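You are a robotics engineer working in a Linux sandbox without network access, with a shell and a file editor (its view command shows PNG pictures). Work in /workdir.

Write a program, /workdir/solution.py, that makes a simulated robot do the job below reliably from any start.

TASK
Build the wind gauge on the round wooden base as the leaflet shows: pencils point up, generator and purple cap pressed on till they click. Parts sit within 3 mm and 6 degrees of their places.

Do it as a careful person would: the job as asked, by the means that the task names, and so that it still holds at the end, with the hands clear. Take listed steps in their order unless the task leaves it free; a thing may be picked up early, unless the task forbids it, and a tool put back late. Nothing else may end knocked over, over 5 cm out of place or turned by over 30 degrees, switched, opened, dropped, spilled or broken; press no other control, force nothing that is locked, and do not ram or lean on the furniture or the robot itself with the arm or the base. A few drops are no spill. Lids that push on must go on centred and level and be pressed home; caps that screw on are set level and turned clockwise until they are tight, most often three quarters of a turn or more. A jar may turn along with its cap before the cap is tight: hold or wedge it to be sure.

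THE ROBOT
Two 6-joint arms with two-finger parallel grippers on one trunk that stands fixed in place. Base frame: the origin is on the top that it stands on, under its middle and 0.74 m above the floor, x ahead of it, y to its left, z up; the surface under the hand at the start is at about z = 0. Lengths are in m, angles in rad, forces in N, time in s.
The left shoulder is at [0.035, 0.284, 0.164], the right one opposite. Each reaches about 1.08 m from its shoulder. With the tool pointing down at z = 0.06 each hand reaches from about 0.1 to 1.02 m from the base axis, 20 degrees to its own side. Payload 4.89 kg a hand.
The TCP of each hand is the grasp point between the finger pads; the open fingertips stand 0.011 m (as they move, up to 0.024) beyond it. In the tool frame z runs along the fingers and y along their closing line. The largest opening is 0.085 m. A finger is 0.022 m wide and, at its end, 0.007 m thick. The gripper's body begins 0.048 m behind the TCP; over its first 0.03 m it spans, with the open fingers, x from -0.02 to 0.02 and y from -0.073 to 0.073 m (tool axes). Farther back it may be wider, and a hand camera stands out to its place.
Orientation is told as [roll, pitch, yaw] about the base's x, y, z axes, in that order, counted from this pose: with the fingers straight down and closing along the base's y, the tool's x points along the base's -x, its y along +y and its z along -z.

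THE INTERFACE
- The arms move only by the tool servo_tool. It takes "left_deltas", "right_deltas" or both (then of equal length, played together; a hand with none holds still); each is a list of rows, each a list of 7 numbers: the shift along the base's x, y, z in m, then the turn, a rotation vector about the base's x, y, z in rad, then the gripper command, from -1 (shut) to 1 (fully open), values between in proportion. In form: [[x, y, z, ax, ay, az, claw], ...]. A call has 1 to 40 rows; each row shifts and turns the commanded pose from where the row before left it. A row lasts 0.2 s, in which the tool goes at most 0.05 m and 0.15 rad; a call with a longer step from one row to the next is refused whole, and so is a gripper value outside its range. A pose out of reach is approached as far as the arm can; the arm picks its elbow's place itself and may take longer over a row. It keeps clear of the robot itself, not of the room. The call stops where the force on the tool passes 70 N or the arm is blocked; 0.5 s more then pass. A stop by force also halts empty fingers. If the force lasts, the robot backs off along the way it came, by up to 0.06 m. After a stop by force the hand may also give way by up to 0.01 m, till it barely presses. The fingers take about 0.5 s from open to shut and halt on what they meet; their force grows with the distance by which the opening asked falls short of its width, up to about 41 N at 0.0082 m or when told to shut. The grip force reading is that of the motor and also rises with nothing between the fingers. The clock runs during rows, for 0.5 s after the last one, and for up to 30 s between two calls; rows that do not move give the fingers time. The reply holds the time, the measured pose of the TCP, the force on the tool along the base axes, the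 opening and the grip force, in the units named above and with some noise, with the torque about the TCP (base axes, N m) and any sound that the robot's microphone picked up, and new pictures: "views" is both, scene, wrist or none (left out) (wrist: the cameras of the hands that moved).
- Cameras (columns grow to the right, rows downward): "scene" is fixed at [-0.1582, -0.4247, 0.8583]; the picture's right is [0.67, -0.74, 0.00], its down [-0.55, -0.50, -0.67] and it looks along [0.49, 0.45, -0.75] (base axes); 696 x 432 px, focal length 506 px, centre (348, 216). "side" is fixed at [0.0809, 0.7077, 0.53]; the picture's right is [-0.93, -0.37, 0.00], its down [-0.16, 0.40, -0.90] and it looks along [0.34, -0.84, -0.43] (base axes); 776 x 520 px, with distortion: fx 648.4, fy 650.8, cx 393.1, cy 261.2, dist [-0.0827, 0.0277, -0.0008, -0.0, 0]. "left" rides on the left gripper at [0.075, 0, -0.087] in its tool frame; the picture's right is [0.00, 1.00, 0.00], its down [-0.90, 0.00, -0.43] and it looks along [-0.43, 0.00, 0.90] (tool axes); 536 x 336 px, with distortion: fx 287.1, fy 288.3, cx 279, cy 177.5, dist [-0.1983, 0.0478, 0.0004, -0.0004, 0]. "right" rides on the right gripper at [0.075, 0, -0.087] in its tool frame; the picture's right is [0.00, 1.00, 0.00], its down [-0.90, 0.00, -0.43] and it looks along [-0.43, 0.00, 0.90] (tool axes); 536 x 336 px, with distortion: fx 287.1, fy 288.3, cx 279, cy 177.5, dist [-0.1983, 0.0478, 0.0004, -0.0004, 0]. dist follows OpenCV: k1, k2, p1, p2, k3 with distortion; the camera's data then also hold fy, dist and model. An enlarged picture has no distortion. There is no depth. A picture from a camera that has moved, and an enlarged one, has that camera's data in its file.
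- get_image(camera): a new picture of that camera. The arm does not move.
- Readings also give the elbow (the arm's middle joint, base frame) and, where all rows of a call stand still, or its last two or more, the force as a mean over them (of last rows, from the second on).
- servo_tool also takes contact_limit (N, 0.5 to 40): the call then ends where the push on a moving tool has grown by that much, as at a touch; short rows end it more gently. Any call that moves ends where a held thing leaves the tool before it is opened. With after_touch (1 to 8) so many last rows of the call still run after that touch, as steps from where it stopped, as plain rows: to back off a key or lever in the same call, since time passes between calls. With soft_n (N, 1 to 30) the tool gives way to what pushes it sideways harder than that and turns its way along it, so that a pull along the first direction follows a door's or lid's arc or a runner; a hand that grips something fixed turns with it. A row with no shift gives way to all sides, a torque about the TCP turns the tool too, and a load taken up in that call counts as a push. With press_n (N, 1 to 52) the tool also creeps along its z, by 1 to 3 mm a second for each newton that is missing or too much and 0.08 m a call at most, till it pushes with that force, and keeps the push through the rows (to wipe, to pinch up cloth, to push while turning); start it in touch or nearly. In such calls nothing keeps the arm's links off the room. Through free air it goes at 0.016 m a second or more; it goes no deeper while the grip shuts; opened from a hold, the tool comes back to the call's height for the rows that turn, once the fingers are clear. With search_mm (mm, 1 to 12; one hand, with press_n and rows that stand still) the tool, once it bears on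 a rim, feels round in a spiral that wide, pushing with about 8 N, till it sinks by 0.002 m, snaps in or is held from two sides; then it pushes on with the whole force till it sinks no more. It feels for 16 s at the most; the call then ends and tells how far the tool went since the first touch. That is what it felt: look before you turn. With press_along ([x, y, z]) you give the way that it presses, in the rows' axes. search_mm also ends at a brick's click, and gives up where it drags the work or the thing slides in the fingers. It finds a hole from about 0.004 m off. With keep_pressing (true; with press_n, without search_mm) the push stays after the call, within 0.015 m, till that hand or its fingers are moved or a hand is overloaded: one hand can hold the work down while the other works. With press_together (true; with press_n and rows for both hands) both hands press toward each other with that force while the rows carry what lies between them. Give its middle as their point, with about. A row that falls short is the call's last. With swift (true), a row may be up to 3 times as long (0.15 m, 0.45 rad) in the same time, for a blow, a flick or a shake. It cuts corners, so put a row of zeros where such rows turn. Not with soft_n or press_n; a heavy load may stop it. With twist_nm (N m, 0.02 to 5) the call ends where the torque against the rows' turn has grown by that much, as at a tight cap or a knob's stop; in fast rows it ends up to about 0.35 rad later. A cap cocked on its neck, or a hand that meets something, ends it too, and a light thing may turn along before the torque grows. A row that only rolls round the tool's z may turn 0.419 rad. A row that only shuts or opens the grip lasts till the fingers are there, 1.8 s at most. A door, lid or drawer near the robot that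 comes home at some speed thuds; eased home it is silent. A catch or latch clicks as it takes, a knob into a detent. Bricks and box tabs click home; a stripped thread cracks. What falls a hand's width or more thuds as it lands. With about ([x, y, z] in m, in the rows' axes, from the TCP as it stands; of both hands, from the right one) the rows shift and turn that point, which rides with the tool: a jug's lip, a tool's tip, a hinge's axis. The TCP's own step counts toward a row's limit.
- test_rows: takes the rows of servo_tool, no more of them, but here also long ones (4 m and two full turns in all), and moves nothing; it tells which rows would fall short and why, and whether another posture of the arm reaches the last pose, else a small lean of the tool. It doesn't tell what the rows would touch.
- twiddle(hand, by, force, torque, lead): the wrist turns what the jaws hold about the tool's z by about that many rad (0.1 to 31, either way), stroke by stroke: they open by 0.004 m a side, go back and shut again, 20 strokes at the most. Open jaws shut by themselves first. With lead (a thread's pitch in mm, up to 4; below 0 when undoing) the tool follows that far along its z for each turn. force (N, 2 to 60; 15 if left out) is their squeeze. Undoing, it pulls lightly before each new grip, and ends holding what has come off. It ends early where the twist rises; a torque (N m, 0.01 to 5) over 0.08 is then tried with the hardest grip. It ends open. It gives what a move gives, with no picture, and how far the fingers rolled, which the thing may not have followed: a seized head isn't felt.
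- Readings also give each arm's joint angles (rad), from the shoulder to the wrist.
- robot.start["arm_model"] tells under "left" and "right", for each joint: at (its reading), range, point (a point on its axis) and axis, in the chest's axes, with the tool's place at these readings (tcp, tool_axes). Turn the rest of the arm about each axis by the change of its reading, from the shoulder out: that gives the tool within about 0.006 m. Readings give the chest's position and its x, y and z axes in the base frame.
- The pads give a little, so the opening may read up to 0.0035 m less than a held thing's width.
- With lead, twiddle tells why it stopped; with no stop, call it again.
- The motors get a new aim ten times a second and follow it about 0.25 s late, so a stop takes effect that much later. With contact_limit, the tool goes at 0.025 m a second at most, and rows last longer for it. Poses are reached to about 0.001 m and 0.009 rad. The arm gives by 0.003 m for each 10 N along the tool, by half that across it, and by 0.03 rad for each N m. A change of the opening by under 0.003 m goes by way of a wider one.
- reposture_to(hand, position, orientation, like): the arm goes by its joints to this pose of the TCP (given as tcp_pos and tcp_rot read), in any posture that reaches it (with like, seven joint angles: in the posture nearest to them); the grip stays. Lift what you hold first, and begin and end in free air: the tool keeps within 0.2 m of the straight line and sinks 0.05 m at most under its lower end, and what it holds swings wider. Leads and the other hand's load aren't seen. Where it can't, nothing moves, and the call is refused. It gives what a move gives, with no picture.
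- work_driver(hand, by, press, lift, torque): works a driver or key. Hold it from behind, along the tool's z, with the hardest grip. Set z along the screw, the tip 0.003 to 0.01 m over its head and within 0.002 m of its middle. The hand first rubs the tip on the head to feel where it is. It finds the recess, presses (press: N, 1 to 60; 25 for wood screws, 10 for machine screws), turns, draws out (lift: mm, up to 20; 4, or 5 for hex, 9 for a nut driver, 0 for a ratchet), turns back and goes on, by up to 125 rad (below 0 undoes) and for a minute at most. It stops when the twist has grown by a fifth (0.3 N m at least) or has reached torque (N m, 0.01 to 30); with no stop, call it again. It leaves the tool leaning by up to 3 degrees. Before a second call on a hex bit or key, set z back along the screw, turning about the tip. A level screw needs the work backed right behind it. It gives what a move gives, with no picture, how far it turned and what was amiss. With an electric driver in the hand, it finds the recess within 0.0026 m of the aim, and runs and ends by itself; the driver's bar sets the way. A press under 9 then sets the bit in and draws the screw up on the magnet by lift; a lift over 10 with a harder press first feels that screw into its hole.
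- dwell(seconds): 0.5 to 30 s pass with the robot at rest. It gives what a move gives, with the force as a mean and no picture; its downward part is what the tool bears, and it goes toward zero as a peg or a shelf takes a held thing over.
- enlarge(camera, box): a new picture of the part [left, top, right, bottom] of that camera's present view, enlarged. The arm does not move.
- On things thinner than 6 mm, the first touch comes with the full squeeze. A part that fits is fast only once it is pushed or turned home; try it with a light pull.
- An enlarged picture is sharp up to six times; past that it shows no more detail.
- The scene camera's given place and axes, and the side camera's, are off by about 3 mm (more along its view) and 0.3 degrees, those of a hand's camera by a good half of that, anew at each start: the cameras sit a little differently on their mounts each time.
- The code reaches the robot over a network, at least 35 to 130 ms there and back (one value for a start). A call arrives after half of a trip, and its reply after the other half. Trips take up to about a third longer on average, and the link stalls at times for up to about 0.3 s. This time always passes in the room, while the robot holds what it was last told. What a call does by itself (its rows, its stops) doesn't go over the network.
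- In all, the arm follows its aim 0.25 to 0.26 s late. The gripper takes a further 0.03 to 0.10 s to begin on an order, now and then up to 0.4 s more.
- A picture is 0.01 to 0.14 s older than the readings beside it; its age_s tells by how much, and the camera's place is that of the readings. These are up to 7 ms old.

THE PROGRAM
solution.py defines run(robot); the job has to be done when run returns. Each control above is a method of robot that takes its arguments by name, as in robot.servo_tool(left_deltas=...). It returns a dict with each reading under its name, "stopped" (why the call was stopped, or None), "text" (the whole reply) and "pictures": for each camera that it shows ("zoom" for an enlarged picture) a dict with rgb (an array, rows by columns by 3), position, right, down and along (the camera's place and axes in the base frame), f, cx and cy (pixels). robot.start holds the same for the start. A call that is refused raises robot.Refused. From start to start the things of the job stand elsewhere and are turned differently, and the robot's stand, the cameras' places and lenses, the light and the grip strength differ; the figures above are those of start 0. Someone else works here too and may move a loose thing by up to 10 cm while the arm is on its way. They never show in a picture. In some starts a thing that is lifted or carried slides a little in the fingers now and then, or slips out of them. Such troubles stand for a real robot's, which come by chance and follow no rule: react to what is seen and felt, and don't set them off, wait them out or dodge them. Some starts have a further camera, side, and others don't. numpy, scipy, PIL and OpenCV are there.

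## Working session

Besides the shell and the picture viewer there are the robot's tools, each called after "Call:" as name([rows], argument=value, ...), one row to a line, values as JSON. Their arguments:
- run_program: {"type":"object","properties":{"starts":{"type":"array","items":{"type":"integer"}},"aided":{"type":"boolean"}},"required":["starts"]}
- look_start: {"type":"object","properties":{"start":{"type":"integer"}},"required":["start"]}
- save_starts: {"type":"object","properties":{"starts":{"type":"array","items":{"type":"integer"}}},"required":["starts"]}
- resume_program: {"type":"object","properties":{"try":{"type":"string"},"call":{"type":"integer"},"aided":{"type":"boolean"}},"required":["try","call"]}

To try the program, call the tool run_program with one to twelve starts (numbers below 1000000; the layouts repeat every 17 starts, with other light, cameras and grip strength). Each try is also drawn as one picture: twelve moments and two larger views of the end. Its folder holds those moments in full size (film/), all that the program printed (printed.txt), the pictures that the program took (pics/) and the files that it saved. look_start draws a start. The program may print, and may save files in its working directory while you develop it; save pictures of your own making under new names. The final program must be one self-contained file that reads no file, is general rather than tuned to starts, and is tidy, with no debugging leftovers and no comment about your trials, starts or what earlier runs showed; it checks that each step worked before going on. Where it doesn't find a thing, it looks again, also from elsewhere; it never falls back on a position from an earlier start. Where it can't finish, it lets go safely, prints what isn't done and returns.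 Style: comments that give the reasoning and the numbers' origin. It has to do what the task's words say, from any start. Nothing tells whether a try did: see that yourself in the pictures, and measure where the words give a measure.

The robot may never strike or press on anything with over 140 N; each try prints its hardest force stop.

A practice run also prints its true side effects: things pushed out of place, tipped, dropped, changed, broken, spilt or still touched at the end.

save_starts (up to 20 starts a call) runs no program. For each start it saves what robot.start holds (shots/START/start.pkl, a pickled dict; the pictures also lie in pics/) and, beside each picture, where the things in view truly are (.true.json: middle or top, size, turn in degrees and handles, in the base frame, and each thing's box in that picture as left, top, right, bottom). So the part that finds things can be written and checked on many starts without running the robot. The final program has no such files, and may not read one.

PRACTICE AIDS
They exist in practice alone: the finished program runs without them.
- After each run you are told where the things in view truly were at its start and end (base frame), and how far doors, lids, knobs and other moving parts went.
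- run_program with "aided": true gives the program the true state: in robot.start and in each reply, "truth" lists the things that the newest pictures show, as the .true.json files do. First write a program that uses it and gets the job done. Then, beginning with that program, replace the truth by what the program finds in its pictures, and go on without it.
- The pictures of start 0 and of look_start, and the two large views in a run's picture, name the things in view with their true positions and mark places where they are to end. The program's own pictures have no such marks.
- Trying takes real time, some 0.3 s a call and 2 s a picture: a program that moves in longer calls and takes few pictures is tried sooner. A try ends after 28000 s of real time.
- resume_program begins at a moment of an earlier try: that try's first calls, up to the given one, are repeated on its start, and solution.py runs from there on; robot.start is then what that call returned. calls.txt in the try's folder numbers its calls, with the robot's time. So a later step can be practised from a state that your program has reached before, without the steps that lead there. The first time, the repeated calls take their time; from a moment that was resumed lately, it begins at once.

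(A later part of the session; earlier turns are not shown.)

```bash
cd /workdir && cat src/46_finding.py src/48_room.py
```

```text
# --------------------------------------------------------------------------------------------
# Finding things in pictures

def lens_pixels(lens, local):
    """Where points, given in a camera's axes, fall in its plain picture."""
    flat = local[..., :2] / np.maximum(local[..., 2:], 0.01)
    squares = np.minimum(np.sum(flat ** 2, -1, keepdims=True), 2)
    k1, k2 = lens.get("dist", (0, 0))[:2]
    return (lens["cx"], lens["cy"]) + lens["f"] * flat * (1 + k1 * squares + k2 * squares ** 2)


def ring_mean(image, inner, outer):
    """The image's mean over a ring round each cell; the radii are in cells."""
    radii = np.hypot(*np.ogrid[-outer:outer + 1, -outer:outer + 1])
    ring = (radii >= inner) & (radii <= outer)
    return cv2.filter2D(np.float32(image), -1, ring / ring.sum(), borderType=cv2.BORDER_CONSTANT)


def base_sightings(pictures):
    """Spots that look like the base from above, a wooden disc with blue on it; likeliest first."""
    cell = 3 * MM
    x, y = np.mgrid[0:0.68:cell, -0.8:0.8:cell]
    grid, total = np.dstack([x, y, np.full_like(x, 0.024)]), 0
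    for picture in pictures:
        pixels = lens_pixels(picture, carry(inverse(camera_frame(picture)), grid))
        seen = np.all((pixels > 0) & (pixels < picture["rgb"].shape[1::-1]), -1)
        if seen.any():
            rgb = sample(np.float32(picture["rgb"]), pixels)
            warmth = (rgb[..., 0] - rgb[..., 2]) / (rgb.sum(-1) + 30)
            warmth -= np.median(warmth[seen])  # most of the bench is grey or white
            wood, blue = seen & (warmth > 0.08) & (warmth < 0.4), seen & (warmth < -0.12)
            light = rgb.sum(-1) * seen
            contrast = (ring_mean(light * wood, 0, 19) / (ring_mean(wood, 0, 19) + 0.01)
                        / (ring_mean(light, 24, 30) / (ring_mean(seen, 24, 30) + 0.01) + 1))
            signs = (ring_mean(wood | blue, 0, 19) - ring_mean(wood | blue | ~seen, 24, 30),
                     ring_mean(wood, 0, 20), ring_mean(blue, 6, 17) / 0.08, (contrast - 0.9) / 0.3)
            total += np.prod(np.clip(signs, 0, 1), 0)
    peaks = (total == cv2.dilate(total, np.ones((31, 31)))) & (total > 0.1)
    return grid[peaks][np.argsort(-total[peaks])] * (1, 1, 0)


@lru_cache(None)
def aspects(kind):
    """How a part looks from all round, in steps of 15 degrees.

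    Each aspect is the turn that takes the way to the eye to z, the length of the edges that
    show, and some of their points (counted from the part's middle) and tangents.
    """
    shape, found = kind.shape, []
    for tilt in range(0, 91 if kind.reversible else 181, 15):
        count = max(1, round(24 * np.sin(tilt * DEG) / kind.sides))
        for bearing in np.arange(count) * 360 / kind.sides / count:
            rotation = swing(slanted(tilt, bearing), Z)[:3, :3]
            points, _, tangents = shape.edges(shape.middle + 0.3 * rotation[2])
            kept = distinct(points @ rotation[:2].T, tangents @ rotation[:2].T, 3 * MM)
            some = kept[np.linspace(0, len(kept) - 1, 90).astype(int)]
            found.append((rotation, len(kept), points[some] - shape.middle, tangents[some]))
    return found


def slant(rotations):
    """By how much a part's axis misses being upright or level, as it is when it rests on the flat."""
    tilts = np.arccos(np.clip(rotations[..., 2, 2], -1, 1))
    return tilts - np.round(tilts / (np.pi / 2)) * np.pi / 2


def guesses(kind, view, spot, count=5):
    """The poses, unlike each other, in which a part lying near a spot matches a picture best."""
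    radius = length(kind.shape.half)
    reach = max(0.85 * radius, 14 * MM)
    cut = Cutout(view, spot, 1.15 * radius + reach, reach / 19)
    way = unit(view.eye - spot)
    spins = swing(Z, way)[:3, :3] @ Rotation.from_rotvec(np.arange(48)[:, None] * 7.5 * DEG * Z).as_matrix()
    found = []
    for rotation, size, *vectors in aspects(kind):
        rotations = spins @ rotation
        resting = np.abs(slant(rotations)) < 10 * DEG  # these are set straight, and preferred
        rotations = Rotation.from_rotvec(unit(np.cross(rotations[:, :, 2], Z)) * (
            slant(rotations) * resting)[:, None]).as_matrix() @ rotations
        edges, tangents = (each @ rotations.transpose(0, 2, 1) for each in vectors)
        middles = spot - way * np.min(kind.shape.hull @ rotations[:, 2].T, 0)[:, None] / way[2]
        scores = cut.scores(cut.template(edges + middles[:, None], tangents), reach)
        merits = (scores.max((1, 2)) - 0.15) * size ** 0.3 * (1 + 0.1 * resting)
        found += zip(merits, rotations, middles, scores)
    poses = []
    for _, rotation, middle, scores in sorted(found, key=lambda entry: -entry[0])[:400]:
        pose = frame(rotation, middle + cut.best_shift(scores)) @ shift(*-kind.shape.middle)
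        if all(apart(kind, pose, known) > 0.3 * radius for known in poses):
            poses.append(pose)
            if len(poses) == count:
                break
    return poses


def apart(kind, pose, other_pose):
    """How far the corners of a part lie from each other in two poses."""
    corners = Thing(kind, other_pose).corners()
    return length(Thing(kind, kind.aligned(pose, other_pose)).corners() - corners).mean()


def faces_shown(thing, view, blockers):
    """The pixels of the faces that a thing turns to a camera, and the share of them that shows."""
    points = thing.points() + 0.3 * MM * thing.normals()
    points = points[np.sum(unit(view.eye - points) * thing.normals(), 1) > 0.35][::4]
    points = points[in_sight(points, view.eye, (), [thing])]
    shown = view.shows(points, blockers)
    return view.project(points[shown])[0], shown.mean()


def likeness(thing, view, blockers):
    """How well a picture bears out a thing's edges and its colour; NaN if too little of it shows."""
    pixels, share = faces_shown(thing, view, blockers)
    borne = support(thing.shape, thing.pose, [view.only(thing.colours)], blockers)[0]
    if share < 0.5 or len(borne) < 8:
        return np.nan
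    return borne.mean() * min(sample(np.float32(view.tinted(thing.colours)), pixels[None]).mean() / 0.6, 1)


def recognise(kind, colour, views, spot, world, likely=()):
    """The part near a spot, in the pose that explains the pictures best.

    The first picture is searched, and the second too if it is enlarged; the likely poses are
    tried as well. The evidence counts the edge points that are borne out, less a share of all.
    """
    views = [view.only([colour, *kind.trimmings]) for view in views]
    blockers = world.near(spot, 0.1)

    def weighed(pose, seen_in):
        part = Thing(kind, pose, colour, loose=True)
        buried = np.mean(part.points()[:, 2] < world.floor(part.points()) - 3 * MM)
        part.evidence = np.sum(np.concatenate(support(kind.shape, pose, seen_in, blockers)) - 0.35 - buried)
        return part

    found = [weighed(fit(kind.shape, pose, views, 4 * MM, stiffness((3 * MM, 3 * MM, MM), 0.05), blockers), views)
             for pose in likely]
    for view in views[:1] + [view for view in views[1:2] if view.focal > 400]:
        # One picture hardly tells the distance: take it that the part lies on the ground...
        ground = view.on_level(view.project(spot)[0], world.floor(spot))
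        rest = view.within(~view.silhouette([each for each in blockers if each.colour in shades(colour)], 0))
        parts = [weighed(fit(kind.shape, pose, [view], 5 * MM, stiffness((0.01, 0.01, MM), 0.15), blockers), [view])
                 for pose in guesses(kind, rest, ground)]
        for rank, part in enumerate(sorted(parts, key=lambda part: -part.evidence)[:3]):
            if len(views) == 1 or part.evidence < 10:
                found += [weighed(part.pose, views)] if rank == 0 else []
                break
            # ...unless the others show it further along the line of sight.
            sight = swing(Z, view.eye - part.middle)[:3, :3]
            pose = nudge(kind.shape, part.pose, views, 24 * MM, stiffness((MM, MM, 0.01), 1, sight), blockers)
            found.append(weighed(fit(kind.shape, pose, views, 4 * MM, stiffness(0.005, 0.2), blockers), views))
    return max(found, key=lambda part: part.evidence)


def strays(view, world):
    """What a wide picture shows beyond the known things, as (spot, the colours it may have)."""
    rows, columns = view.rgb.shape[:2]
    pixels = np.moveaxis(np.mgrid[1:rows + 2:3, 1:columns + 2:3][::-1], 0, -1)
    ground, scale = view.on_level(pixels, MAT_TOP), view.focal / view.eye[2]

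    def fine(mask):
        return np.kron(mask, np.ones((3, 3), bool))[:rows, :columns]

    free = np.all(np.abs(ground - world.foot) < (0.31, 0.48, 1), -1) & (view.rays(pixels)[..., 2] < -0.4)
    free[free] = view.shows(ground[free]) & (Boxes(world.furniture()).free_share(ground[free], view.eye) == 1)
    free = ~grown(~fine(free), 6)
    rims = [np.abs(world.off_mat(view.on_level(pixels, level))) < 3 * MM for level in (0, MAT_TOP / 2, MAT_TOP)]
    rim, masks = grown(fine(np.any(rims, 0)), 2), {}
    for colour in [colour for colour in KIT if colour not in GREYS]:
        known = [thing for thing in world.things if set(thing.colours) & set(shades(colour))]
        masks[colour,] = view.tinted([colour]) & free & ~view.silhouette(known, 3 * MM)
    masks["yellow",] &= ~rim  # the mat lies on a wooden board
    # The grey parts show by their edges, which are sharper than those of shadows.
    sharp, soft = (length(np.dstack(relative_slopes(cv2.GaussianBlur(view.without_lines(scale), (0, 0), blur))))
                   for blur in (0.8, 3))
    masks[GREYS] = (sharp - 1.2 * soft > 0.03) & free & ~view.silhouette(world.things, 3 * MM) & ~grown(
        np.any(list(masks.values()), 0), 3) & ~rim
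    found = []
    for colours, mask in masks.items():
        spread = 0.35 * length(KIT[colours[0]][0].shape.half) * scale
        area = cv2.GaussianBlur(np.float32(mask), (0, 0), spread) * 2 * np.pi * (spread / scale) ** 2
        least = 70e-6 if colours == GREYS else 35e-6  # a third of what the faintest part gives
        peaks = (area > least) & (area == cv2.dilate(area, np.ones((int(3 * spread),) * 2)))
        spots = view.on_level(np.argwhere(peaks)[np.argsort(-area[peaks]), ::-1], MAT_TOP + 8 * MM)
        found += [(spot, colours) for spot in spots]
    return found


# --------------------------------------------------------------------------------------------
# The room

MAT_TOP = 0.012


def block(x0, x1, y0, y1, z0, z1):
    """A box along the axes, as the pose of its middle and its half sizes."""
    return (shift((x0 + x1) / 2, (y0 + y1) / 2, (z0 + z1) / 2),
            np.array([x1 - x0, y1 - y0, z1 - z0]) / 2)


# The robot's camera mast, in the base frame; measured in the fixed cameras' pictures.
MAST = [block(-0.08, 0.08, -0.045, 0.045, 0, 0.12), block(-0.22, -0.08, -0.08, 0.08, 0.74, 0.92),
        (shift(-0.08, 0, 0.44) @ turn(Y, -13 * DEG), np.array([0.025, 0.025, 0.36]))]

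# The mat and the furniture, from the foot of the tower; measured likewise.
MAT = block(-0.14, 0.15, -0.333, 0.327, 0, MAT_TOP)
FURNITURE = [block(0.055, 0.5, -1, 1, 0.645, 0.9),          # shelf with its lamp
             block(0.055, 0.5, -0.76, -0.55, 0.44, 0.7),    # its brackets
             block(0.055, 0.5, 0.67, 0.74, 0.44, 0.7),
             block(0.405, 0.6, -1, 1, -1, 1),               # back wall
             block(-1, 1, -1, -0.745, -1, 1),               # side wall
             block(-0.145, 0.205, -0.74, -0.465, 0, 0.09),  # bin
             block(-0.155, 0.07, 0.347, 0.74, 0, 0.03),     # tray
             block(-0.13, 0.05, 0.42, 0.72, 0, 0.06),       # the cloths in it
             block(0.17, 0.4, 0.45, 0.74, 0, 0.08),         # goggles
             block(0.2, 0.4, -0.74, -0.55, 0, 0.025)]       # calculator


# Until they have been measured: where the leaflet may stand, and where parts may be.
ANY_LEAFLET = shift(0.165) @ turn(Y, 30 * DEG) @ shift(0.05, 0, 0.15), np.array([0.05, 0.36, 0.16])
ANY_PARTS = [block(-0.15, 0.2, -0.37, 0.37, 0, 0.076), block(-0.075, 0.055, 0.105, 0.125, 0, 0.1)]


class Boxes:
    """Obstacles as boxes."""

    def __init__(self, boxes):
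        self.unplace = np.array([inverse(pose) for pose, _ in boxes])
        self.halves = np.array([half for _, half in boxes])

    def offsets(self, points):
        """The points as seen from each box."""
        return (np.reshape(points, (-1, 3)) @ self.unplace[:, :3, :3].reshape(-1, 3).T
                ).reshape(*np.shape(points)[:-1], len(self.halves), 3) + self.unplace[:, :3, 3]

    def distance(self, points):
        return box_distance(self.offsets(points), self.halves).min(-1)

    def free_share(self, starts, ends):
        """What share of each straight way lies before the first box."""
        offsets = self.offsets(starts)
        enter, leave = box_crossing(offsets, self.offsets(ends) - offsets, self.halves)
        return np.where(enter < leave, enter, 1).min(-1, initial=1)


class World:
    """What is known of the bench."""

    def __init__(self):
        self.things = []
        self.foot = None     # of the tower, on the bench
        self.leaflet = ANY_LEAFLET
        self.unseen = ANY_PARTS

    def furnish(self, base):
        """Enter the tower's base and the fixtures, which are fixed on the mat round it."""
        self.foot = base.pose[:3, 3] * (1, 1, 0)
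        places = [(kind, x, y) for kind, y in ((HOLDER, 0.115), (PEG, 0.17)) for x in (-0.065, -0.01, 0.045)]
        places += [(STAND, -0.008, -0.112 - 0.058 * i) for i in range(4)]
        self.things = [base, Thing(STOPS, base.pose)] + [
            Thing(kind, shift(*self.foot) @ shift(x, y, MAT_TOP)) for kind, x, y in places]
        # Until a look shows otherwise, each holder counts as having its pencil.
        self.things += [Thing(PENCIL, thing.pose, loose=True) for thing in self.things if thing.kind is HOLDER]

    def loose(self, colour=None):
        return [thing for thing in self.things if thing.loose and colour in (None, thing.colour)]

    def shortage(self, colour):
        """How many of the kit's parts of a colour are not accounted for."""
        return KIT[colour][1] - sum(thing.colour == colour for thing in self.things)

    def near(self, spot, radius, without=()):
        return [thing for thing in self.things
                if thing not in without and length(thing.middle - spot) < radius + thing.radius]

    def furniture(self):
        return MAST + [(shift(*self.foot) @ pose, half) for pose, half in (*FURNITURE, self.leaflet)]

    def boxes(self, without=()):
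        return (self.furniture() + [(shift(*self.foot) @ pose, half) for pose, half in self.unseen]
                + [thing.box() for thing in self.things if thing not in without])

    def work_area(self):
        """Spots all over the mat and the free bench round it."""
        spots = self.foot + np.mgrid[-0.24:0.21:0.03, -0.375:0.39:0.03, :1].reshape(3, -1).T
        spots[:, 2] = self.heights(spots)
        return spots[spots[:, 2] <= MAT_TOP + MM]

    def heights(self, spots):
        """The height of the bench, or of the mat or the low furniture on it, under the spots."""
        ground = np.reshape(spots, (-1, 3)) * (1, 1, 0)
        boxes = Boxes(self.furniture() + [(shift(*self.foot) @ MAT[0], MAT[1])])
        return 0.4 * (1 - boxes.free_share(ground + 0.4 * Z, ground))

    def floor(self, spots):
        """The height of the mat or the bench alone under the spots."""
        return MAT_TOP * (self.off_mat(spots) < 0)

    def off_mat(self, spots):
        return box_distance((spots - self.foot - MAT[0][:3, 3])[..., :2], MAT[1][:2])

    def meeting_spots(self):
        """Places where a part may change hands: low over the mat, so that a slip does no harm."""
        spots = self.foot + np.array([(x, y, 0.13) for x in (-0.06, 0.0, 0.06)
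                                      for y in (-0.26, -0.2, -0.14, 0.14, 0.2, 0.26)])
        return spots[np.argsort(np.abs(spots[:, 1]))[:12]]

    def points_near(self, spot, without=()):
        """Points on all that a hand at the spot might touch; they lie closest under the fingers."""
        ground = np.concatenate([
            np.mgrid[-reach:reach:step, -reach:reach:step, :1].reshape(3, -1).T
            for reach, step in ((0.05, 1.5 * MM), (0.2, 6 * MM))]) + spot
        ground[:, 2] = self.heights(ground)
        points = np.concatenate([ground] + [thing.points() for thing in self.near(spot, 0.2, without)])
        # Hands come from above, so the highest points matter most: keep one for each cell.
        points = points[np.argsort(-points[:, 2])]
        cells = np.round(points / (1.5 * MM, 1.5 * MM, 4 * MM)).astype(int) @ (1 << 40, 1 << 20, 1)
        return points[np.unique(cells, return_index=True)[1]]
```

```bash
cd /workdir && cat src/50_rig.py src/55_grips.py
```

```text
# --------------------------------------------------------------------------------------------
# Moving the arms

def other(hand):
    return HANDS[hand == "left"]


def line(start, end, step=0.01):
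    """Poses along the straight way from start to end, without the start."""
    way = difference(start, end)
    count = int(np.ceil(max(length(way[:3]) / step, length(way[3:]) / (4 * step), 1e-6)))
    return [moved(start, way * i / count) for i in range(1, count + 1)]


class Rig:
    """Both arms with their readings, their paths through the room and their cameras."""
    MARGIN = 0.02  # kept on the way, since the arms lag and cut corners
    LEAST = 0.004  # kept where they stop
    IDLE_OPENING = 0.044  # the widest that the balls round a hand take in

    def __init__(self, robot, world):
        self.robot, self.world, self.reading = robot, world, robot.start
        self.arms = {hand: Arm(robot.start, hand) for hand in HANDS}
        self.claws = dict.fromkeys(HANDS, 2 * self.IDLE_OPENING / FULL_OPENING - 1)
        self.loads = dict.fromkeys(HANDS)  # (thing, its pose in the tool frame)
        self.mounts = {hand: inverse(self.pose(hand)) @ camera_frame(robot.start["pictures"][hand])
                       for hand in HANDS}
        self.mount_errors = {hand: np.eye(4) for hand in HANDS}
        self.random = np.random.default_rng(0)

    # Readings

    def pose(self, hand):
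        axes = Rotation.from_euler("xyz", self.reading[hand + "_tcp_rot"]).as_matrix()
        return frame(axes @ TOOL_DOWN, self.reading[hand + "_tcp_pos"])

    def posture(self, hand):
        return np.delete(self.reading[hand + "_joint angles"], 2)

    def opening(self, hand):
        return self.reading[hand + "_opening"]

    def outline(self, hand):
        """What of an arm can hide things: its hand's pose and opening, and the balls round its links."""
        centres, radii = self.arms[hand].balls(self.posture(hand))
        return self.pose(hand), self.opening(hand), centres[0, Arm.LINKS], radii[Arm.LINKS]

    def note(self, reading):
        """Keep a reading; what the hands hold goes along with them."""
        self.reading = reading
        for hand, load in self.loads.items():
            if load:
                load[0].pose = self.pose(hand) @ load[1]
        return reading

    def rest(self, seconds=0.5):
        return self.note(self.robot.dwell(seconds=seconds))

    def force(self, hand):
        """The mean force on the tool at rest."""
        return np.array(self.rest()[hand + "_mean force"])

    # Plain moves

    def play(self, hand, poses, pause=0, **options):
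        """Take a hand through the poses, a row for each. Tells why it stopped early, if it did."""
        poses = [self.pose(hand), *poses]
        steps = [difference(*pair) for pair in zip(poses, poses[1:])] + [np.zeros(6)] * pause
        rows = [[*map(float, step), self.claws[hand]] for step in steps]
        for first in range(0, len(rows), 40):
            self.note(self.robot.servo_tool(**{hand + "_deltas": rows[first:first + 40]}, **options))
            if self.reading["stopped"] or "out of reach" in self.reading["text"]:
                return self.reading["stopped"] or "out of reach"
        return None

    def glide(self, hand, pose, step=0.01, wait=0, **options):
        """A straight move, by so much a row, after some rows at rest.

        With soft_n the arm lands within 0.3 mm, against 1 mm without; at 30 N it never gives way.
        """
        now = self.pose(hand)
        return self.play(hand, [now] * wait + line(now, pose, step), pause=1, soft_n=30, **options)

    def feel_to(self, hand, pose, step=0.004, wait=0):
        """A slow straight move that ends at a touch. Tells whether it got there."""
        return not self.glide(hand, pose, step, wait, contact_limit=5)

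    def trim(self, hand, pose, way, point, tolerance):
        """Bring a hand onto the line through a pose, until a point that rides with it is within tolerance.

        Rows that press land within 0.1 mm sideways; at 1 N the hand creeps on by 0.3 mm a row.
        """
        for _ in range(3):
            now = self.pose(hand)
            miss = carry(now @ inverse(pose), point) - point
            if length(np.cross(miss, way)) < tolerance and length(difference(now, pose)[3:]) < 0.6 * DEG:
                break
            self.play(hand, line(now, moved(pose, way * (miss @ way))), pause=1,
                      press_n=1, press_along=list(map(float, way)))

    def press(self, hand, way, force):
        """Push along a way with a force until the hand sinks no more. Returns the sounds heard."""
        sounds = ""
        for _ in range(8):
            before = self.pose(hand)[:3, 3]
            self.play(hand, [], pause=6, press_n=force, press_along=list(map(float, way)))
            sounds += str(self.reading.get("heard", ""))
            if self.reading["stopped"] or (self.pose(hand)[:3, 3] - before) @ way < 0.3 * MM:
                break
        return sounds

    def withdraw(self, hand, way, least=0.02):
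        """Move straight along a way, at least so far, until the arm is in the clear."""
        poses = [moved(self.pose(hand), way * (least + more)) for more in np.arange(8) * 0.015]
        gaps = self.clearance(hand, self.arms[hand].joints(poses), self.obstacles(), self.posture(other(hand)))
        return self.glide(hand, poses[np.argmax(np.minimum(gaps, 3 * self.LEAST))])

    def order_fingers(self, hand, opening):
        """Set the opening that the next rows ask for."""
        self.claws[hand] = float(np.clip(2 * opening / FULL_OPENING - 1, -1, 1))

    def set_fingers(self, hand, opening):
        self.order_fingers(hand, opening)
        self.play(hand, [], pause=3)

    # Clearance

    def balls(self, hand, postures):
        """The balls round an arm and round what it holds."""
        centres, radii = self.arms[hand].balls(postures)
        if not self.loads[hand]:
            return centres, radii
        thing, held = self.loads[hand]
        middles = self.arms[hand].tool(postures) @ np.r_[carry(held, thing.shape.middle), 1]
        return (np.concatenate([centres, middles[:, None, :3]], 1),
                np.r_[radii, length(thing.shape.half)])

    def obstacles(self, without=()):
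        held = [load[0] for load in self.loads.values() if load]
        return Boxes(self.world.boxes([*held, *without]))

    def clearance(self, hand, postures, obstacles, beside=None, at_work=False):
        """For each posture, the least gap to the room, the arm itself and the other arm.

        Unless the other arm's posture is given, only its base counts. A hand at work is checked
        against the room more finely elsewhere.
        """
        postures = np.reshape(postures, (-1, 6))
        gaps = np.full(len(postures), -1.0)
        valid = ~np.isnan(postures[:, 0])
        if valid.any():
            centres, radii = self.balls(hand, postures[valid])
            bare = len(Arm.HAND_BALLS) + Arm.LINK_BALLS
            own = self.arms[hand].own_clearance(*Arm.shy(centres[:, :bare], radii[:bare]))
            # The shoulder has no choice but to swing a few millimetres over the bench's things.
            far, reach = centres[:, Arm.COLUMN.stop:], radii[Arm.COLUMN.stop:]
            room = np.minimum(obstacles.distance(far), far[..., 2] - MAT_TOP) - reach
            room[:, :Arm.SHOULDER_BALLS] += self.MARGIN
            if at_work:
                room = room[:, :bare + Arm.HAND.start - Arm.COLUMN.stop]
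            near, sizes = Arm.shy(*self.balls(other(hand), self.posture(other(hand)) if beside is None else beside))
            part = Arm.COLUMN if beside is None else slice(None)
            gaps[valid] = np.min([own, room.min(1),
                                  ball_gap(Arm.shy(centres, radii), (near[:, part], sizes[part]))], 0)
        return gaps

    def standoffs(self, hand, ways, obstacles):
        """For each way, given as poses back from a hold: the first that is in the clear, and a cost."""
        postures = self.arms[hand].joints(ways).reshape(*ways.shape[:2], 6)
        costs, found = self.strain(postures[:, 0]), np.full(len(ways), -1)
        least = self.clearance(hand, postures[:, 0], obstacles, at_work=True)
        for index in range(1, ways.shape[1]):
            smooth = np.abs(postures[:, index] - postures[:, 0]).max(1) < 1
            open_ = np.flatnonzero((found < 0) & (least > self.LEAST) & smooth)
            found[open_[self.clearance(hand, postures[open_, index], obstacles) > 2 * self.LEAST]] = index - 1
        return found, np.where(found >= 0, costs + 0.1 * found + 0.008 / np.maximum(least, 1e-6), np.inf)

    @staticmethod
    def strain(postures):
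        """A cost that grows as the joints near their limits."""
        spare = np.minimum(postures - Arm.LIMITS[:, 0], Arm.LIMITS[:, 1] - postures)
        return np.nan_to_num(np.sum(0.02 / (spare + 0.01), -1), nan=np.inf)

    def sight_gap(self, hand, postures, sights, part=slice(None)):
        """For each posture, how far an arm keeps from the lines of sight (eye, spot)."""
        if not len(sights):
            return np.ones(len(postures))
        points = np.concatenate([np.linspace(eye, spot, 10)[2:] for eye, spot in sights])
        centres, radii = self.arms[hand].balls(postures)
        return ball_gap((centres[:, part], radii[part]), (points[None], np.zeros(len(points))))

    # Paths

    def sweep(self, hand, start, end):
        """Postures on the straight way between two, and how far the hand has gone at each."""
        postures = np.linspace(start, end, int(np.abs(end - start).max() / 0.04) + 2)
        centres = self.arms[hand].balls(postures)[0]
        return postures, np.r_[0, np.cumsum(length(np.diff(centres, axis=0)).max(1))]

    def route(self, hand, start, goal, beside):
        """A clear path as a list of postures: straight, or by way of one or two others."""
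        arm, obstacles = self.arms[hand], self.obstacles()
        ends = self.clearance(hand, [start, goal], obstacles, beside)
        stops = [start, goal]
        for rise, pose in itertools.product((0.04, 0.08, 0.14, 0.2), arm.tool([start, goal])):
            stops += [arm.joints(shift(z=rise) @ pose)[0], arm.joints(pose @ shift(z=-rise))[0]]
        stops += list(np.clip(np.linspace(start, goal, 60)
                              + self.random.normal(0, (0.35, 0.25, 0.25, 0.3, 0.25, 0.3), (60, 6)),
                              *Arm.LIMITS.T))
        stops = np.array(stops)
        roomy = self.clearance(hand, stops[2:], obstacles, beside) > self.MARGIN
        stops = stops[np.r_[True, True, roomy]]

        @lru_cache(None)
        def clear(i, j):
            postures, gone = self.sweep(hand, stops[i], stops[j])
            needed = np.full(len(gone), self.MARGIN)
            if i == 0:  # a tight start or end may be left or neared by degrees
                needed = np.minimum(needed, ends[0] - 0.002 + 0.1 * gone)
            if j == 1:
                needed = np.minimum(needed, ends[1] - 0.002 + 0.1 * (gone[-1] - gone))
            return np.all(self.clearance(hand, postures, obstacles, beside) >= needed)

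        ways = range(2, len(stops))
        paths = [(0, 1)] + [(0, i, 1) for i in ways] + [(0, *ij, 1) for ij in itertools.permutations(ways, 2)]
        apart = length((stops[:, None] - stops) * (1, 1, 1, 0.5, 0.5, 0.25)) + 0.05
        for path in sorted(paths, key=lambda path: sum(apart[path[:-1], path[1:]])):
            if clear.cache_info().misses > 250:
                break
            if clear(*path[:2]) and clear(*path[-2:]) and (len(path) < 4 or clear(*path[1:3])):
                return stops[list(path)]
        return None

    def follow(self, hand, path):
        """Drive along a path of postures, at up to 0.03 m and 0.12 rad a row."""
        arm, poses = self.arms[hand], []
        for start, end in zip(path, path[1:]):
            fine = arm.tool(np.linspace(start, end, 41))
            steps = np.array([difference(*pair) for pair in zip(fine, fine[1:])])
            rows = np.r_[0, np.cumsum(np.max([length(steps[:, :3]) / 0.03, length(steps[:, 3:]) / 0.12,
                                              np.full(40, np.abs(end - start).max() / 40 / 0.13)], 0))]
            # Easing into each corner keeps the lagging arm on the path.
            marks = np.r_[np.linspace(0, max(rows[-1] - 0.4, 0), int(rows[-1]) + 2)[1:], rows[-1]]
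            shares = np.interp(marks, rows, np.linspace(0, 1, 41))
            poses += list(arm.tool(start + shares[:, None] * (end - start)))
        stopped = self.play(hand, poses, pause=2)
        miss = difference(self.pose(hand), poses[-1])
        if stopped or length(miss[:3]) > 0.012 or length(miss[3:]) > 0.06:
            raise Setback(f"the {hand} arm fell short of its goal: {stopped}")

    def retreats(self, hand):
        """Postures with the hand well above the bench and pointing down, nearest first."""
        now = self.posture(hand)
        bends = (-0.6, 2.25), (-0.55, 1.85), (-0.15, 1.85), (-0.75, 1.6)
        postures = np.array([(pan, lift, elbow, lift + elbow, np.pi / 2, now[5])
                             for pan in np.arange(-150, 76, 15) * DEG for lift, elbow in bends])
        postures = postures[self.clearance(hand, postures, self.obstacles()) > self.MARGIN]
        return postures[np.argsort(length((postures - now) * (1, 1, 1, 0.3, 0.3, 0)))]

    def aside(self, hand, busy, sights=()):
        """A posture that leaves room for the other arm's postures and its lines of sight, or None."""
        postures = np.r_[[self.posture(hand)], self.retreats(hand)]
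        centres, radii = Arm.shy(*self.balls(other(hand), busy))
        gaps = ball_gap(Arm.shy(*self.balls(hand, postures)),
                        (centres.reshape(1, -1, 3), np.tile(radii, len(centres))))
        in_sight = self.sight_gap(hand, postures, sights) < 0.005
        for fit in (gaps > 1.5 * self.MARGIN) & ~in_sight, gaps > 1.5 * self.MARGIN, gaps > self.LEAST:
            if fit.any():
                return postures[np.argmax(fit)]
        return None

    def travel(self, goals, still=None):
        """Take both arms to their goal postures, one after the other. Tells whether there is a way."""
        orders = [[(hand, goals[hand]) for hand in order] for order in (list(goals), list(goals)[::-1])]
        for (first, goal), then in list(orders):  # or one steps back while the other passes
            step_back = self.aside(first, self.sweep(then[0], self.posture(then[0]), then[1])[0][::4])
            if step_back is not None and first != still:
                orders.append([(first, step_back), then, (first, goal)])
        for order in orders:
            now, paths = {hand: self.posture(hand) for hand in HANDS}, []
            for hand, goal in order:
                if np.abs(goal - now[hand]).max() > 0.004:
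                    paths.append((hand, self.route(hand, now[hand], goal, now[other(hand)])))
                    if paths[-1][1] is None:
                        break
                    now[hand] = goal
            else:
                for hand, path in paths:
                    self.follow(hand, path)
                return True
        return False

    def go(self, hand, pose, later=(), sights=()):
        """Take a hand to a pose, with the other arm out of the way of that and of the later poses."""
        postures = self.arms[hand].joints([pose, *later])
        aside = None if np.isnan(postures).any() else self.aside(other(hand), postures, sights)
        if aside is None or not self.travel({other(hand): aside, hand: postures[0]}):
            raise Setback(f"there is no clear way for the {hand} hand")

    # Cameras

    def aim(self, hand, spot, way, distance, roll):
        """The tool pose whose camera sees the spot from that way, above the open fingers' tips."""
        sight = self.mounts[hand][:3, :3] @ unit([0, -0.22, 1])
        axes = swing(-Z, -way) @ turn(Z, roll) @ swing(TOOL_DOWN @ sight, -Z) @ frame(TOOL_DOWN)
        return shift(*(spot + distance * way)) @ axes @ shift(*-self.mounts[hand][:3, 3])

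    def snap(self, hand, points=None):
        """An enlarged picture that takes in the points as far as the camera sees them, or all it sees."""
        lens = self.robot.start["pictures"][hand]
        low, high = np.zeros(2), np.array(lens["rgb"].shape[1::-1])
        if points is not None:
            pixels = lens_pixels(lens, carry(inverse(self.pose(hand) @ self.mounts[hand]), points))
            first, last = np.clip([pixels.min(0), pixels.max(0)], 0, high)
            half = np.maximum((last - first) / 2, high / 12)  # six times is the sharpest
            middle = np.clip((first + last) / 2, half, high - half)
            low, high = middle - half, middle + half
        picture = self.robot.enlarge(camera=hand, box=[round(v) for v in (*low, *high)])["pictures"]["zoom"]
        return View(picture, hand, self.mounts[hand], self.mount_errors[hand], list(map(self.outline, HANDS)))


# --------------------------------------------------------------------------------------------
# Planning grips

TIP_GAP = 1.2 * MM  # left ahead of the fingertips; the arms stop within half of that
# How wide the fingers open on each side, what they keep from other things sideways, and its cost.
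ALLOWANCES = ((4 * MM, 3 * MM, 0.0), (2 * MM, 1.2 * MM, 1.5))
STANDOFFS = np.array([0.04, 0.06, 0.09, 0.13])


@lru_cache(None)
def swept_boxes(shut, open_):
    """The lower and upper corners of boxes that hold the hand at two openings and between."""
    middles, halves = np.moveaxis([gripper_boxes(shut), gripper_boxes(open_)], 1, 0)
    return (middles - halves).min(0), (middles + halves).max(0)


def room_ahead(points, shut, open_, margin):
    """How far along its z a tool can come before it meets one of the points, given in its axes."""
    low, high = swept_boxes(shut, open_)
    x, y = points[:, 0], np.abs(points[:, 1])
    near = (x > low[:, 0].min() - margin) & (x < high[:, 0].max() + margin) & (y < high[:, 1].max() + margin)
    x, y, z = x[near], y[near], points[near, 2]
    return min(z.min(initial=1.0, where=(x > x0 - margin) & (x < x1 + margin) & (y > y0 - margin) & (y < y1 + margin)) - z1
               for (x0, y0, _), (x1, y1, z1) in zip(low, high)) - TIP_GAP


class Grip:
    """A line along which a hand comes at a pinch. Its depth is the TCP's place on that line."""

    def __init__(self, kind, pinch, axes, offset):
        self.kind, self.pinch, self.width = kind, pinch, pinch.width
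        self.axes, self.line = axes, axes @ shift(offset)
        spots = carry(inverse(self.line) @ pinch.pose, pinch.spots)
        self.spots = spots[np.abs(spots[:, 0]) < 10.5 * MM, ::2] - (0, tip_reach(self.width))
        # At least 8 mm of the pad lies on the part, to allow for a slide; over 25 gains nothing.
        first, last = self.spots[:, 1].min(initial=1), self.spots[:, 1].max(initial=-1)
        self.ideal = np.clip(last + 0.5 * MM, first + 8 * MM, first + 25 * MM)
        self.least_cost = self.cost(self.ideal)

    def cost(self, depth):
        """Grows as the pads' hold gets shorter, shallower or less central."""
        held = self.spots[self.spots[:, 1] < depth]
        if len(held) < 2:
            return np.inf
        extent, bite = length(np.ptp(held, axis=0)), depth - held[:, 1].min()
        if extent < 3 * MM or bite < 1.8 * MM:
            return np.inf
        return (self.pinch.cost + (6 * MM / extent) ** 2 + (2.5 * MM / bite) ** 2
                + (held[:, 0].mean() / (10 * MM)) ** 2)

    @cached_property
    def deepest(self):
        """The best depth that the part itself leaves room for."""
        points = carry(inverse(self.line), self.kind.shape.points)
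        return min(self.ideal, room_ahead(points, self.width + 3 * MM, self.width + 8 * MM, 1 * MM))


@lru_cache(None)
def grips_of(kind):
    """The grips on a part, in steps of 15 degrees round each pinch and of 4 mm across it."""
    grips = []
    for pinch, tilt, side in itertools.product(kind.pinches, np.arange(-165, 181, 15) * DEG, (0, np.pi)):
        mirrored = kind.sides % 2 == 0 and abs(pinch.pose[2, 1]) < 0.5 and not pinch.pose[:2, 3].any()
        if tilt >= 0 or not mirrored:  # else half a turn of the part gives the same grip
            axes = pinch.pose @ turn(Y, tilt) @ turn(Z, side)
            grips += [Grip(kind, pinch, axes, offset) for offset in np.arange(-8, 9) * 4 * MM]
    return [grip for grip in grips if grip.least_cost < 6]


@dataclass
class Hold:
    """A hand on a part at a site: the part's pose, turned to suit the grip, and the way in."""
    hand: str
    grip: Grip
    part: np.ndarray
    depth: float
    gap: float
    standoff: float
    cost: float

    @property
    def in_part(self):
        return self.grip.line @ shift(z=self.depth)

    @property
    def tool(self):
        return self.part @ self.in_part

    @property
    def opening(self):
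        return self.grip.width + 2 * self.gap


class Site:
    """A part's pose among its surroundings; tells how a hand can get at it there."""

    def __init__(self, rig, part, pose, lean_cost):
        self.rig, self.lean_cost = rig, lean_cost
        if part.kind.sides == ROUND and abs(pose[2, 2]) < 0.99:  # one pinch of a lying part is level
            pose = pose @ turn(Z, heading(pose[2, :2]))
        self.poses = pose @ part.kind.symmetries
        self.points = rig.world.points_near(carry(pose, part.shape.middle), [part])
        self.obstacles = rig.obstacles([part])
        self.known = {}

    def leans(self, grip):
        """For each of the part's like poses, what the tool's lean from the vertical costs."""
        angles = np.arccos(np.clip(-self.poses[:, 2, :3] @ grip.axes[:3, 2], -1, 1))
        return np.where(angles < 92 * DEG, self.lean_cost * (angles / (45 * DEG)) ** 2, np.inf)

    def reaches(self, hand, grip):
        """The like poses at which the arm can take the grip, as (cost, pose, standoff), best first."""
        key = hand, id(grip.axes)
            leans = self.leans(grip)
            poses, leans = self.poses[np.isfinite(leans)], leans[np.isfinite(leans)]
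            tools = poses @ grip.line @ shift(z=grip.ideal)
            ways = np.array([[tool @ shift(z=-back) for back in (0, *STANDOFFS)] for tool in tools])
            found = zip(leans, poses, *self.rig.standoffs(hand, ways, self.obstacles))
            self.known[key] = sorted(((lean + cost, pose, STANDOFFS[index]) for lean, pose, index, cost in found
                                      if np.isfinite(cost)), key=lambda reach: reach[0])

    def holds(self, hand, grip):
        """The holds with that grip, each as deep as the surroundings allow."""
        key = hand, grip
            self.known[key], best = [], np.inf
            for cost, pose, standoff in self.reaches(hand, grip):
                if cost + grip.cost(grip.deepest) >= best:
                    break
                points = carry(inverse(pose @ grip.line), self.points)
                for gap, margin, extra in ALLOWANCES:
                    depth = min(grip.deepest, room_ahead(points, grip.width, grip.width + 2 * gap, margin))
                    if cost + extra + grip.cost(depth) < best:
                        best = cost + extra + grip.cost(depth)
                        self.known[key].append(Hold(hand, grip, pose, depth, gap, standoff, cost + extra))


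def best_holds(kind, sites, hand, count, limit=np.inf):
    """The cheapest ways for a hand to have a part in one grip at all the sites.

    Each is its cost and a hold for each site.
    """
    found, bounds = [], []
    for grip in grips_of(kind):
        bounds.append((grip.least_cost + sum(site.leans(grip).min() for site in sites), grip))
    for bound, grip in sorted(bounds, key=lambda entry: entry[0]):
        if bound >= (found[count - 1][0] if len(found) >= count else limit):
            break
        if all(site.reaches(hand, grip) for site in sites) and np.isfinite(grip.cost(grip.deepest)):
            choices = []
            for holds in itertools.product(*(site.holds(hand, grip) for site in sites)):
                depth = min(hold.depth for hold in holds)
                choices.append((grip.cost(depth) + sum(hold.cost for hold in holds),
                                [replace(hold, depth=depth) for hold in holds]))
            found += [choice for choice in sorted(choices, key=lambda choice: choice[0])[:1] if choice[0] < limit]
            found.sort(key=lambda choice: choice[0])
    return found[:count]


def passes(coming, staying):
    """Whether one hand can come to its hold on a part, or leave it, while the other has its own."""
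    points = carry(inverse(coming.in_part) @ staying.in_part, gripper_points(staying.grip.width))
    return room_ahead(points, coming.grip.width, coming.opening, 4 * MM) > 3 * MM


def meeting(rig, part, giver, taker):
    """Where in the air two holds can be had at once, as (cost, giver, taker), or None."""
    towards = giver.in_part[:3, 2] + taker.in_part[:3, 2] + 0.01 * Z
    hanging = swing(towards, -Z) @ shift(*-(giver.in_part[:3, 3] + taker.in_part[:3, 3]) / 2)
    poses = np.array([shift(*spot) @ turn(Z, yaw) @ hanging
                      for spot in rig.world.meeting_spots() for yaw in np.arange(18) * 20 * DEG])
    obstacles, costs, reaches = rig.obstacles([part]), np.zeros(len(poses)), []
    for hold in giver, taker:
        ways = poses[:, None] @ hold.in_part @ np.array([shift(z=-back) for back in (0, 0.1)])
        postures = rig.arms[hold.hand].joints(ways).reshape(len(poses), 2, 6)
        costs += rig.strain(postures[:, 0]) + 0 * postures[:, 1, 0]
        reaches.append(postures)
    for index in np.argsort(costs)[:np.isfinite(costs).sum()][:12]:
        gives, takes = (postures[index] for postures in reaches)
        gaps = [rig.clearance(giver.hand, gives, obstacles, takes[1]),
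                rig.clearance(taker.hand, takes[0], obstacles, gives[1])]
        if np.concatenate(gaps).min() > 2 * rig.LEAST:
            return costs[index], *(replace(hold, part=poses[index], standoff=0.1) for hold in (giver, taker))
    return None


def plan_grips(rig, part, seat):
    """The holds that take a part to its seat: two of one hand, or two of each hand in turn."""
    here, there = Site(rig, part, part.pose, 0.5), Site(rig, part, seat, 2.0)
    plans = [plan for hand in HANDS for plan in best_holds(part.kind, [here, there], hand, 1, 12)]
    handover_cost = 4.0
    limit = min([cost for cost, _ in plans], default=np.inf) - handover_cost
    pairs = []
    for hand in HANDS if limit > 0 else ():
        takes = best_holds(part.kind, [there], other(hand), 40, limit)
        gives = best_holds(part.kind, [here], hand, 120, limit) if takes else []
        pairs += [(first + second, give, take) for first, (give,) in gives for second, (take,) in takes]
    tries = 0
    for cost, give, take in sorted(pairs, key=lambda pair: pair[0]):
        if tries > 60 or cost + handover_cost > min([cost for cost, _ in plans], default=np.inf):
            break
        if passes(take, give) and passes(give, take):
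            tries += 1
            found = meeting(rig, part, give, take)
            if found:
                plans.append((cost + handover_cost + found[0], [give, *found[1:], take]))
    return min(plans, key=lambda plan: plan[0], default=(np.inf, None))
```

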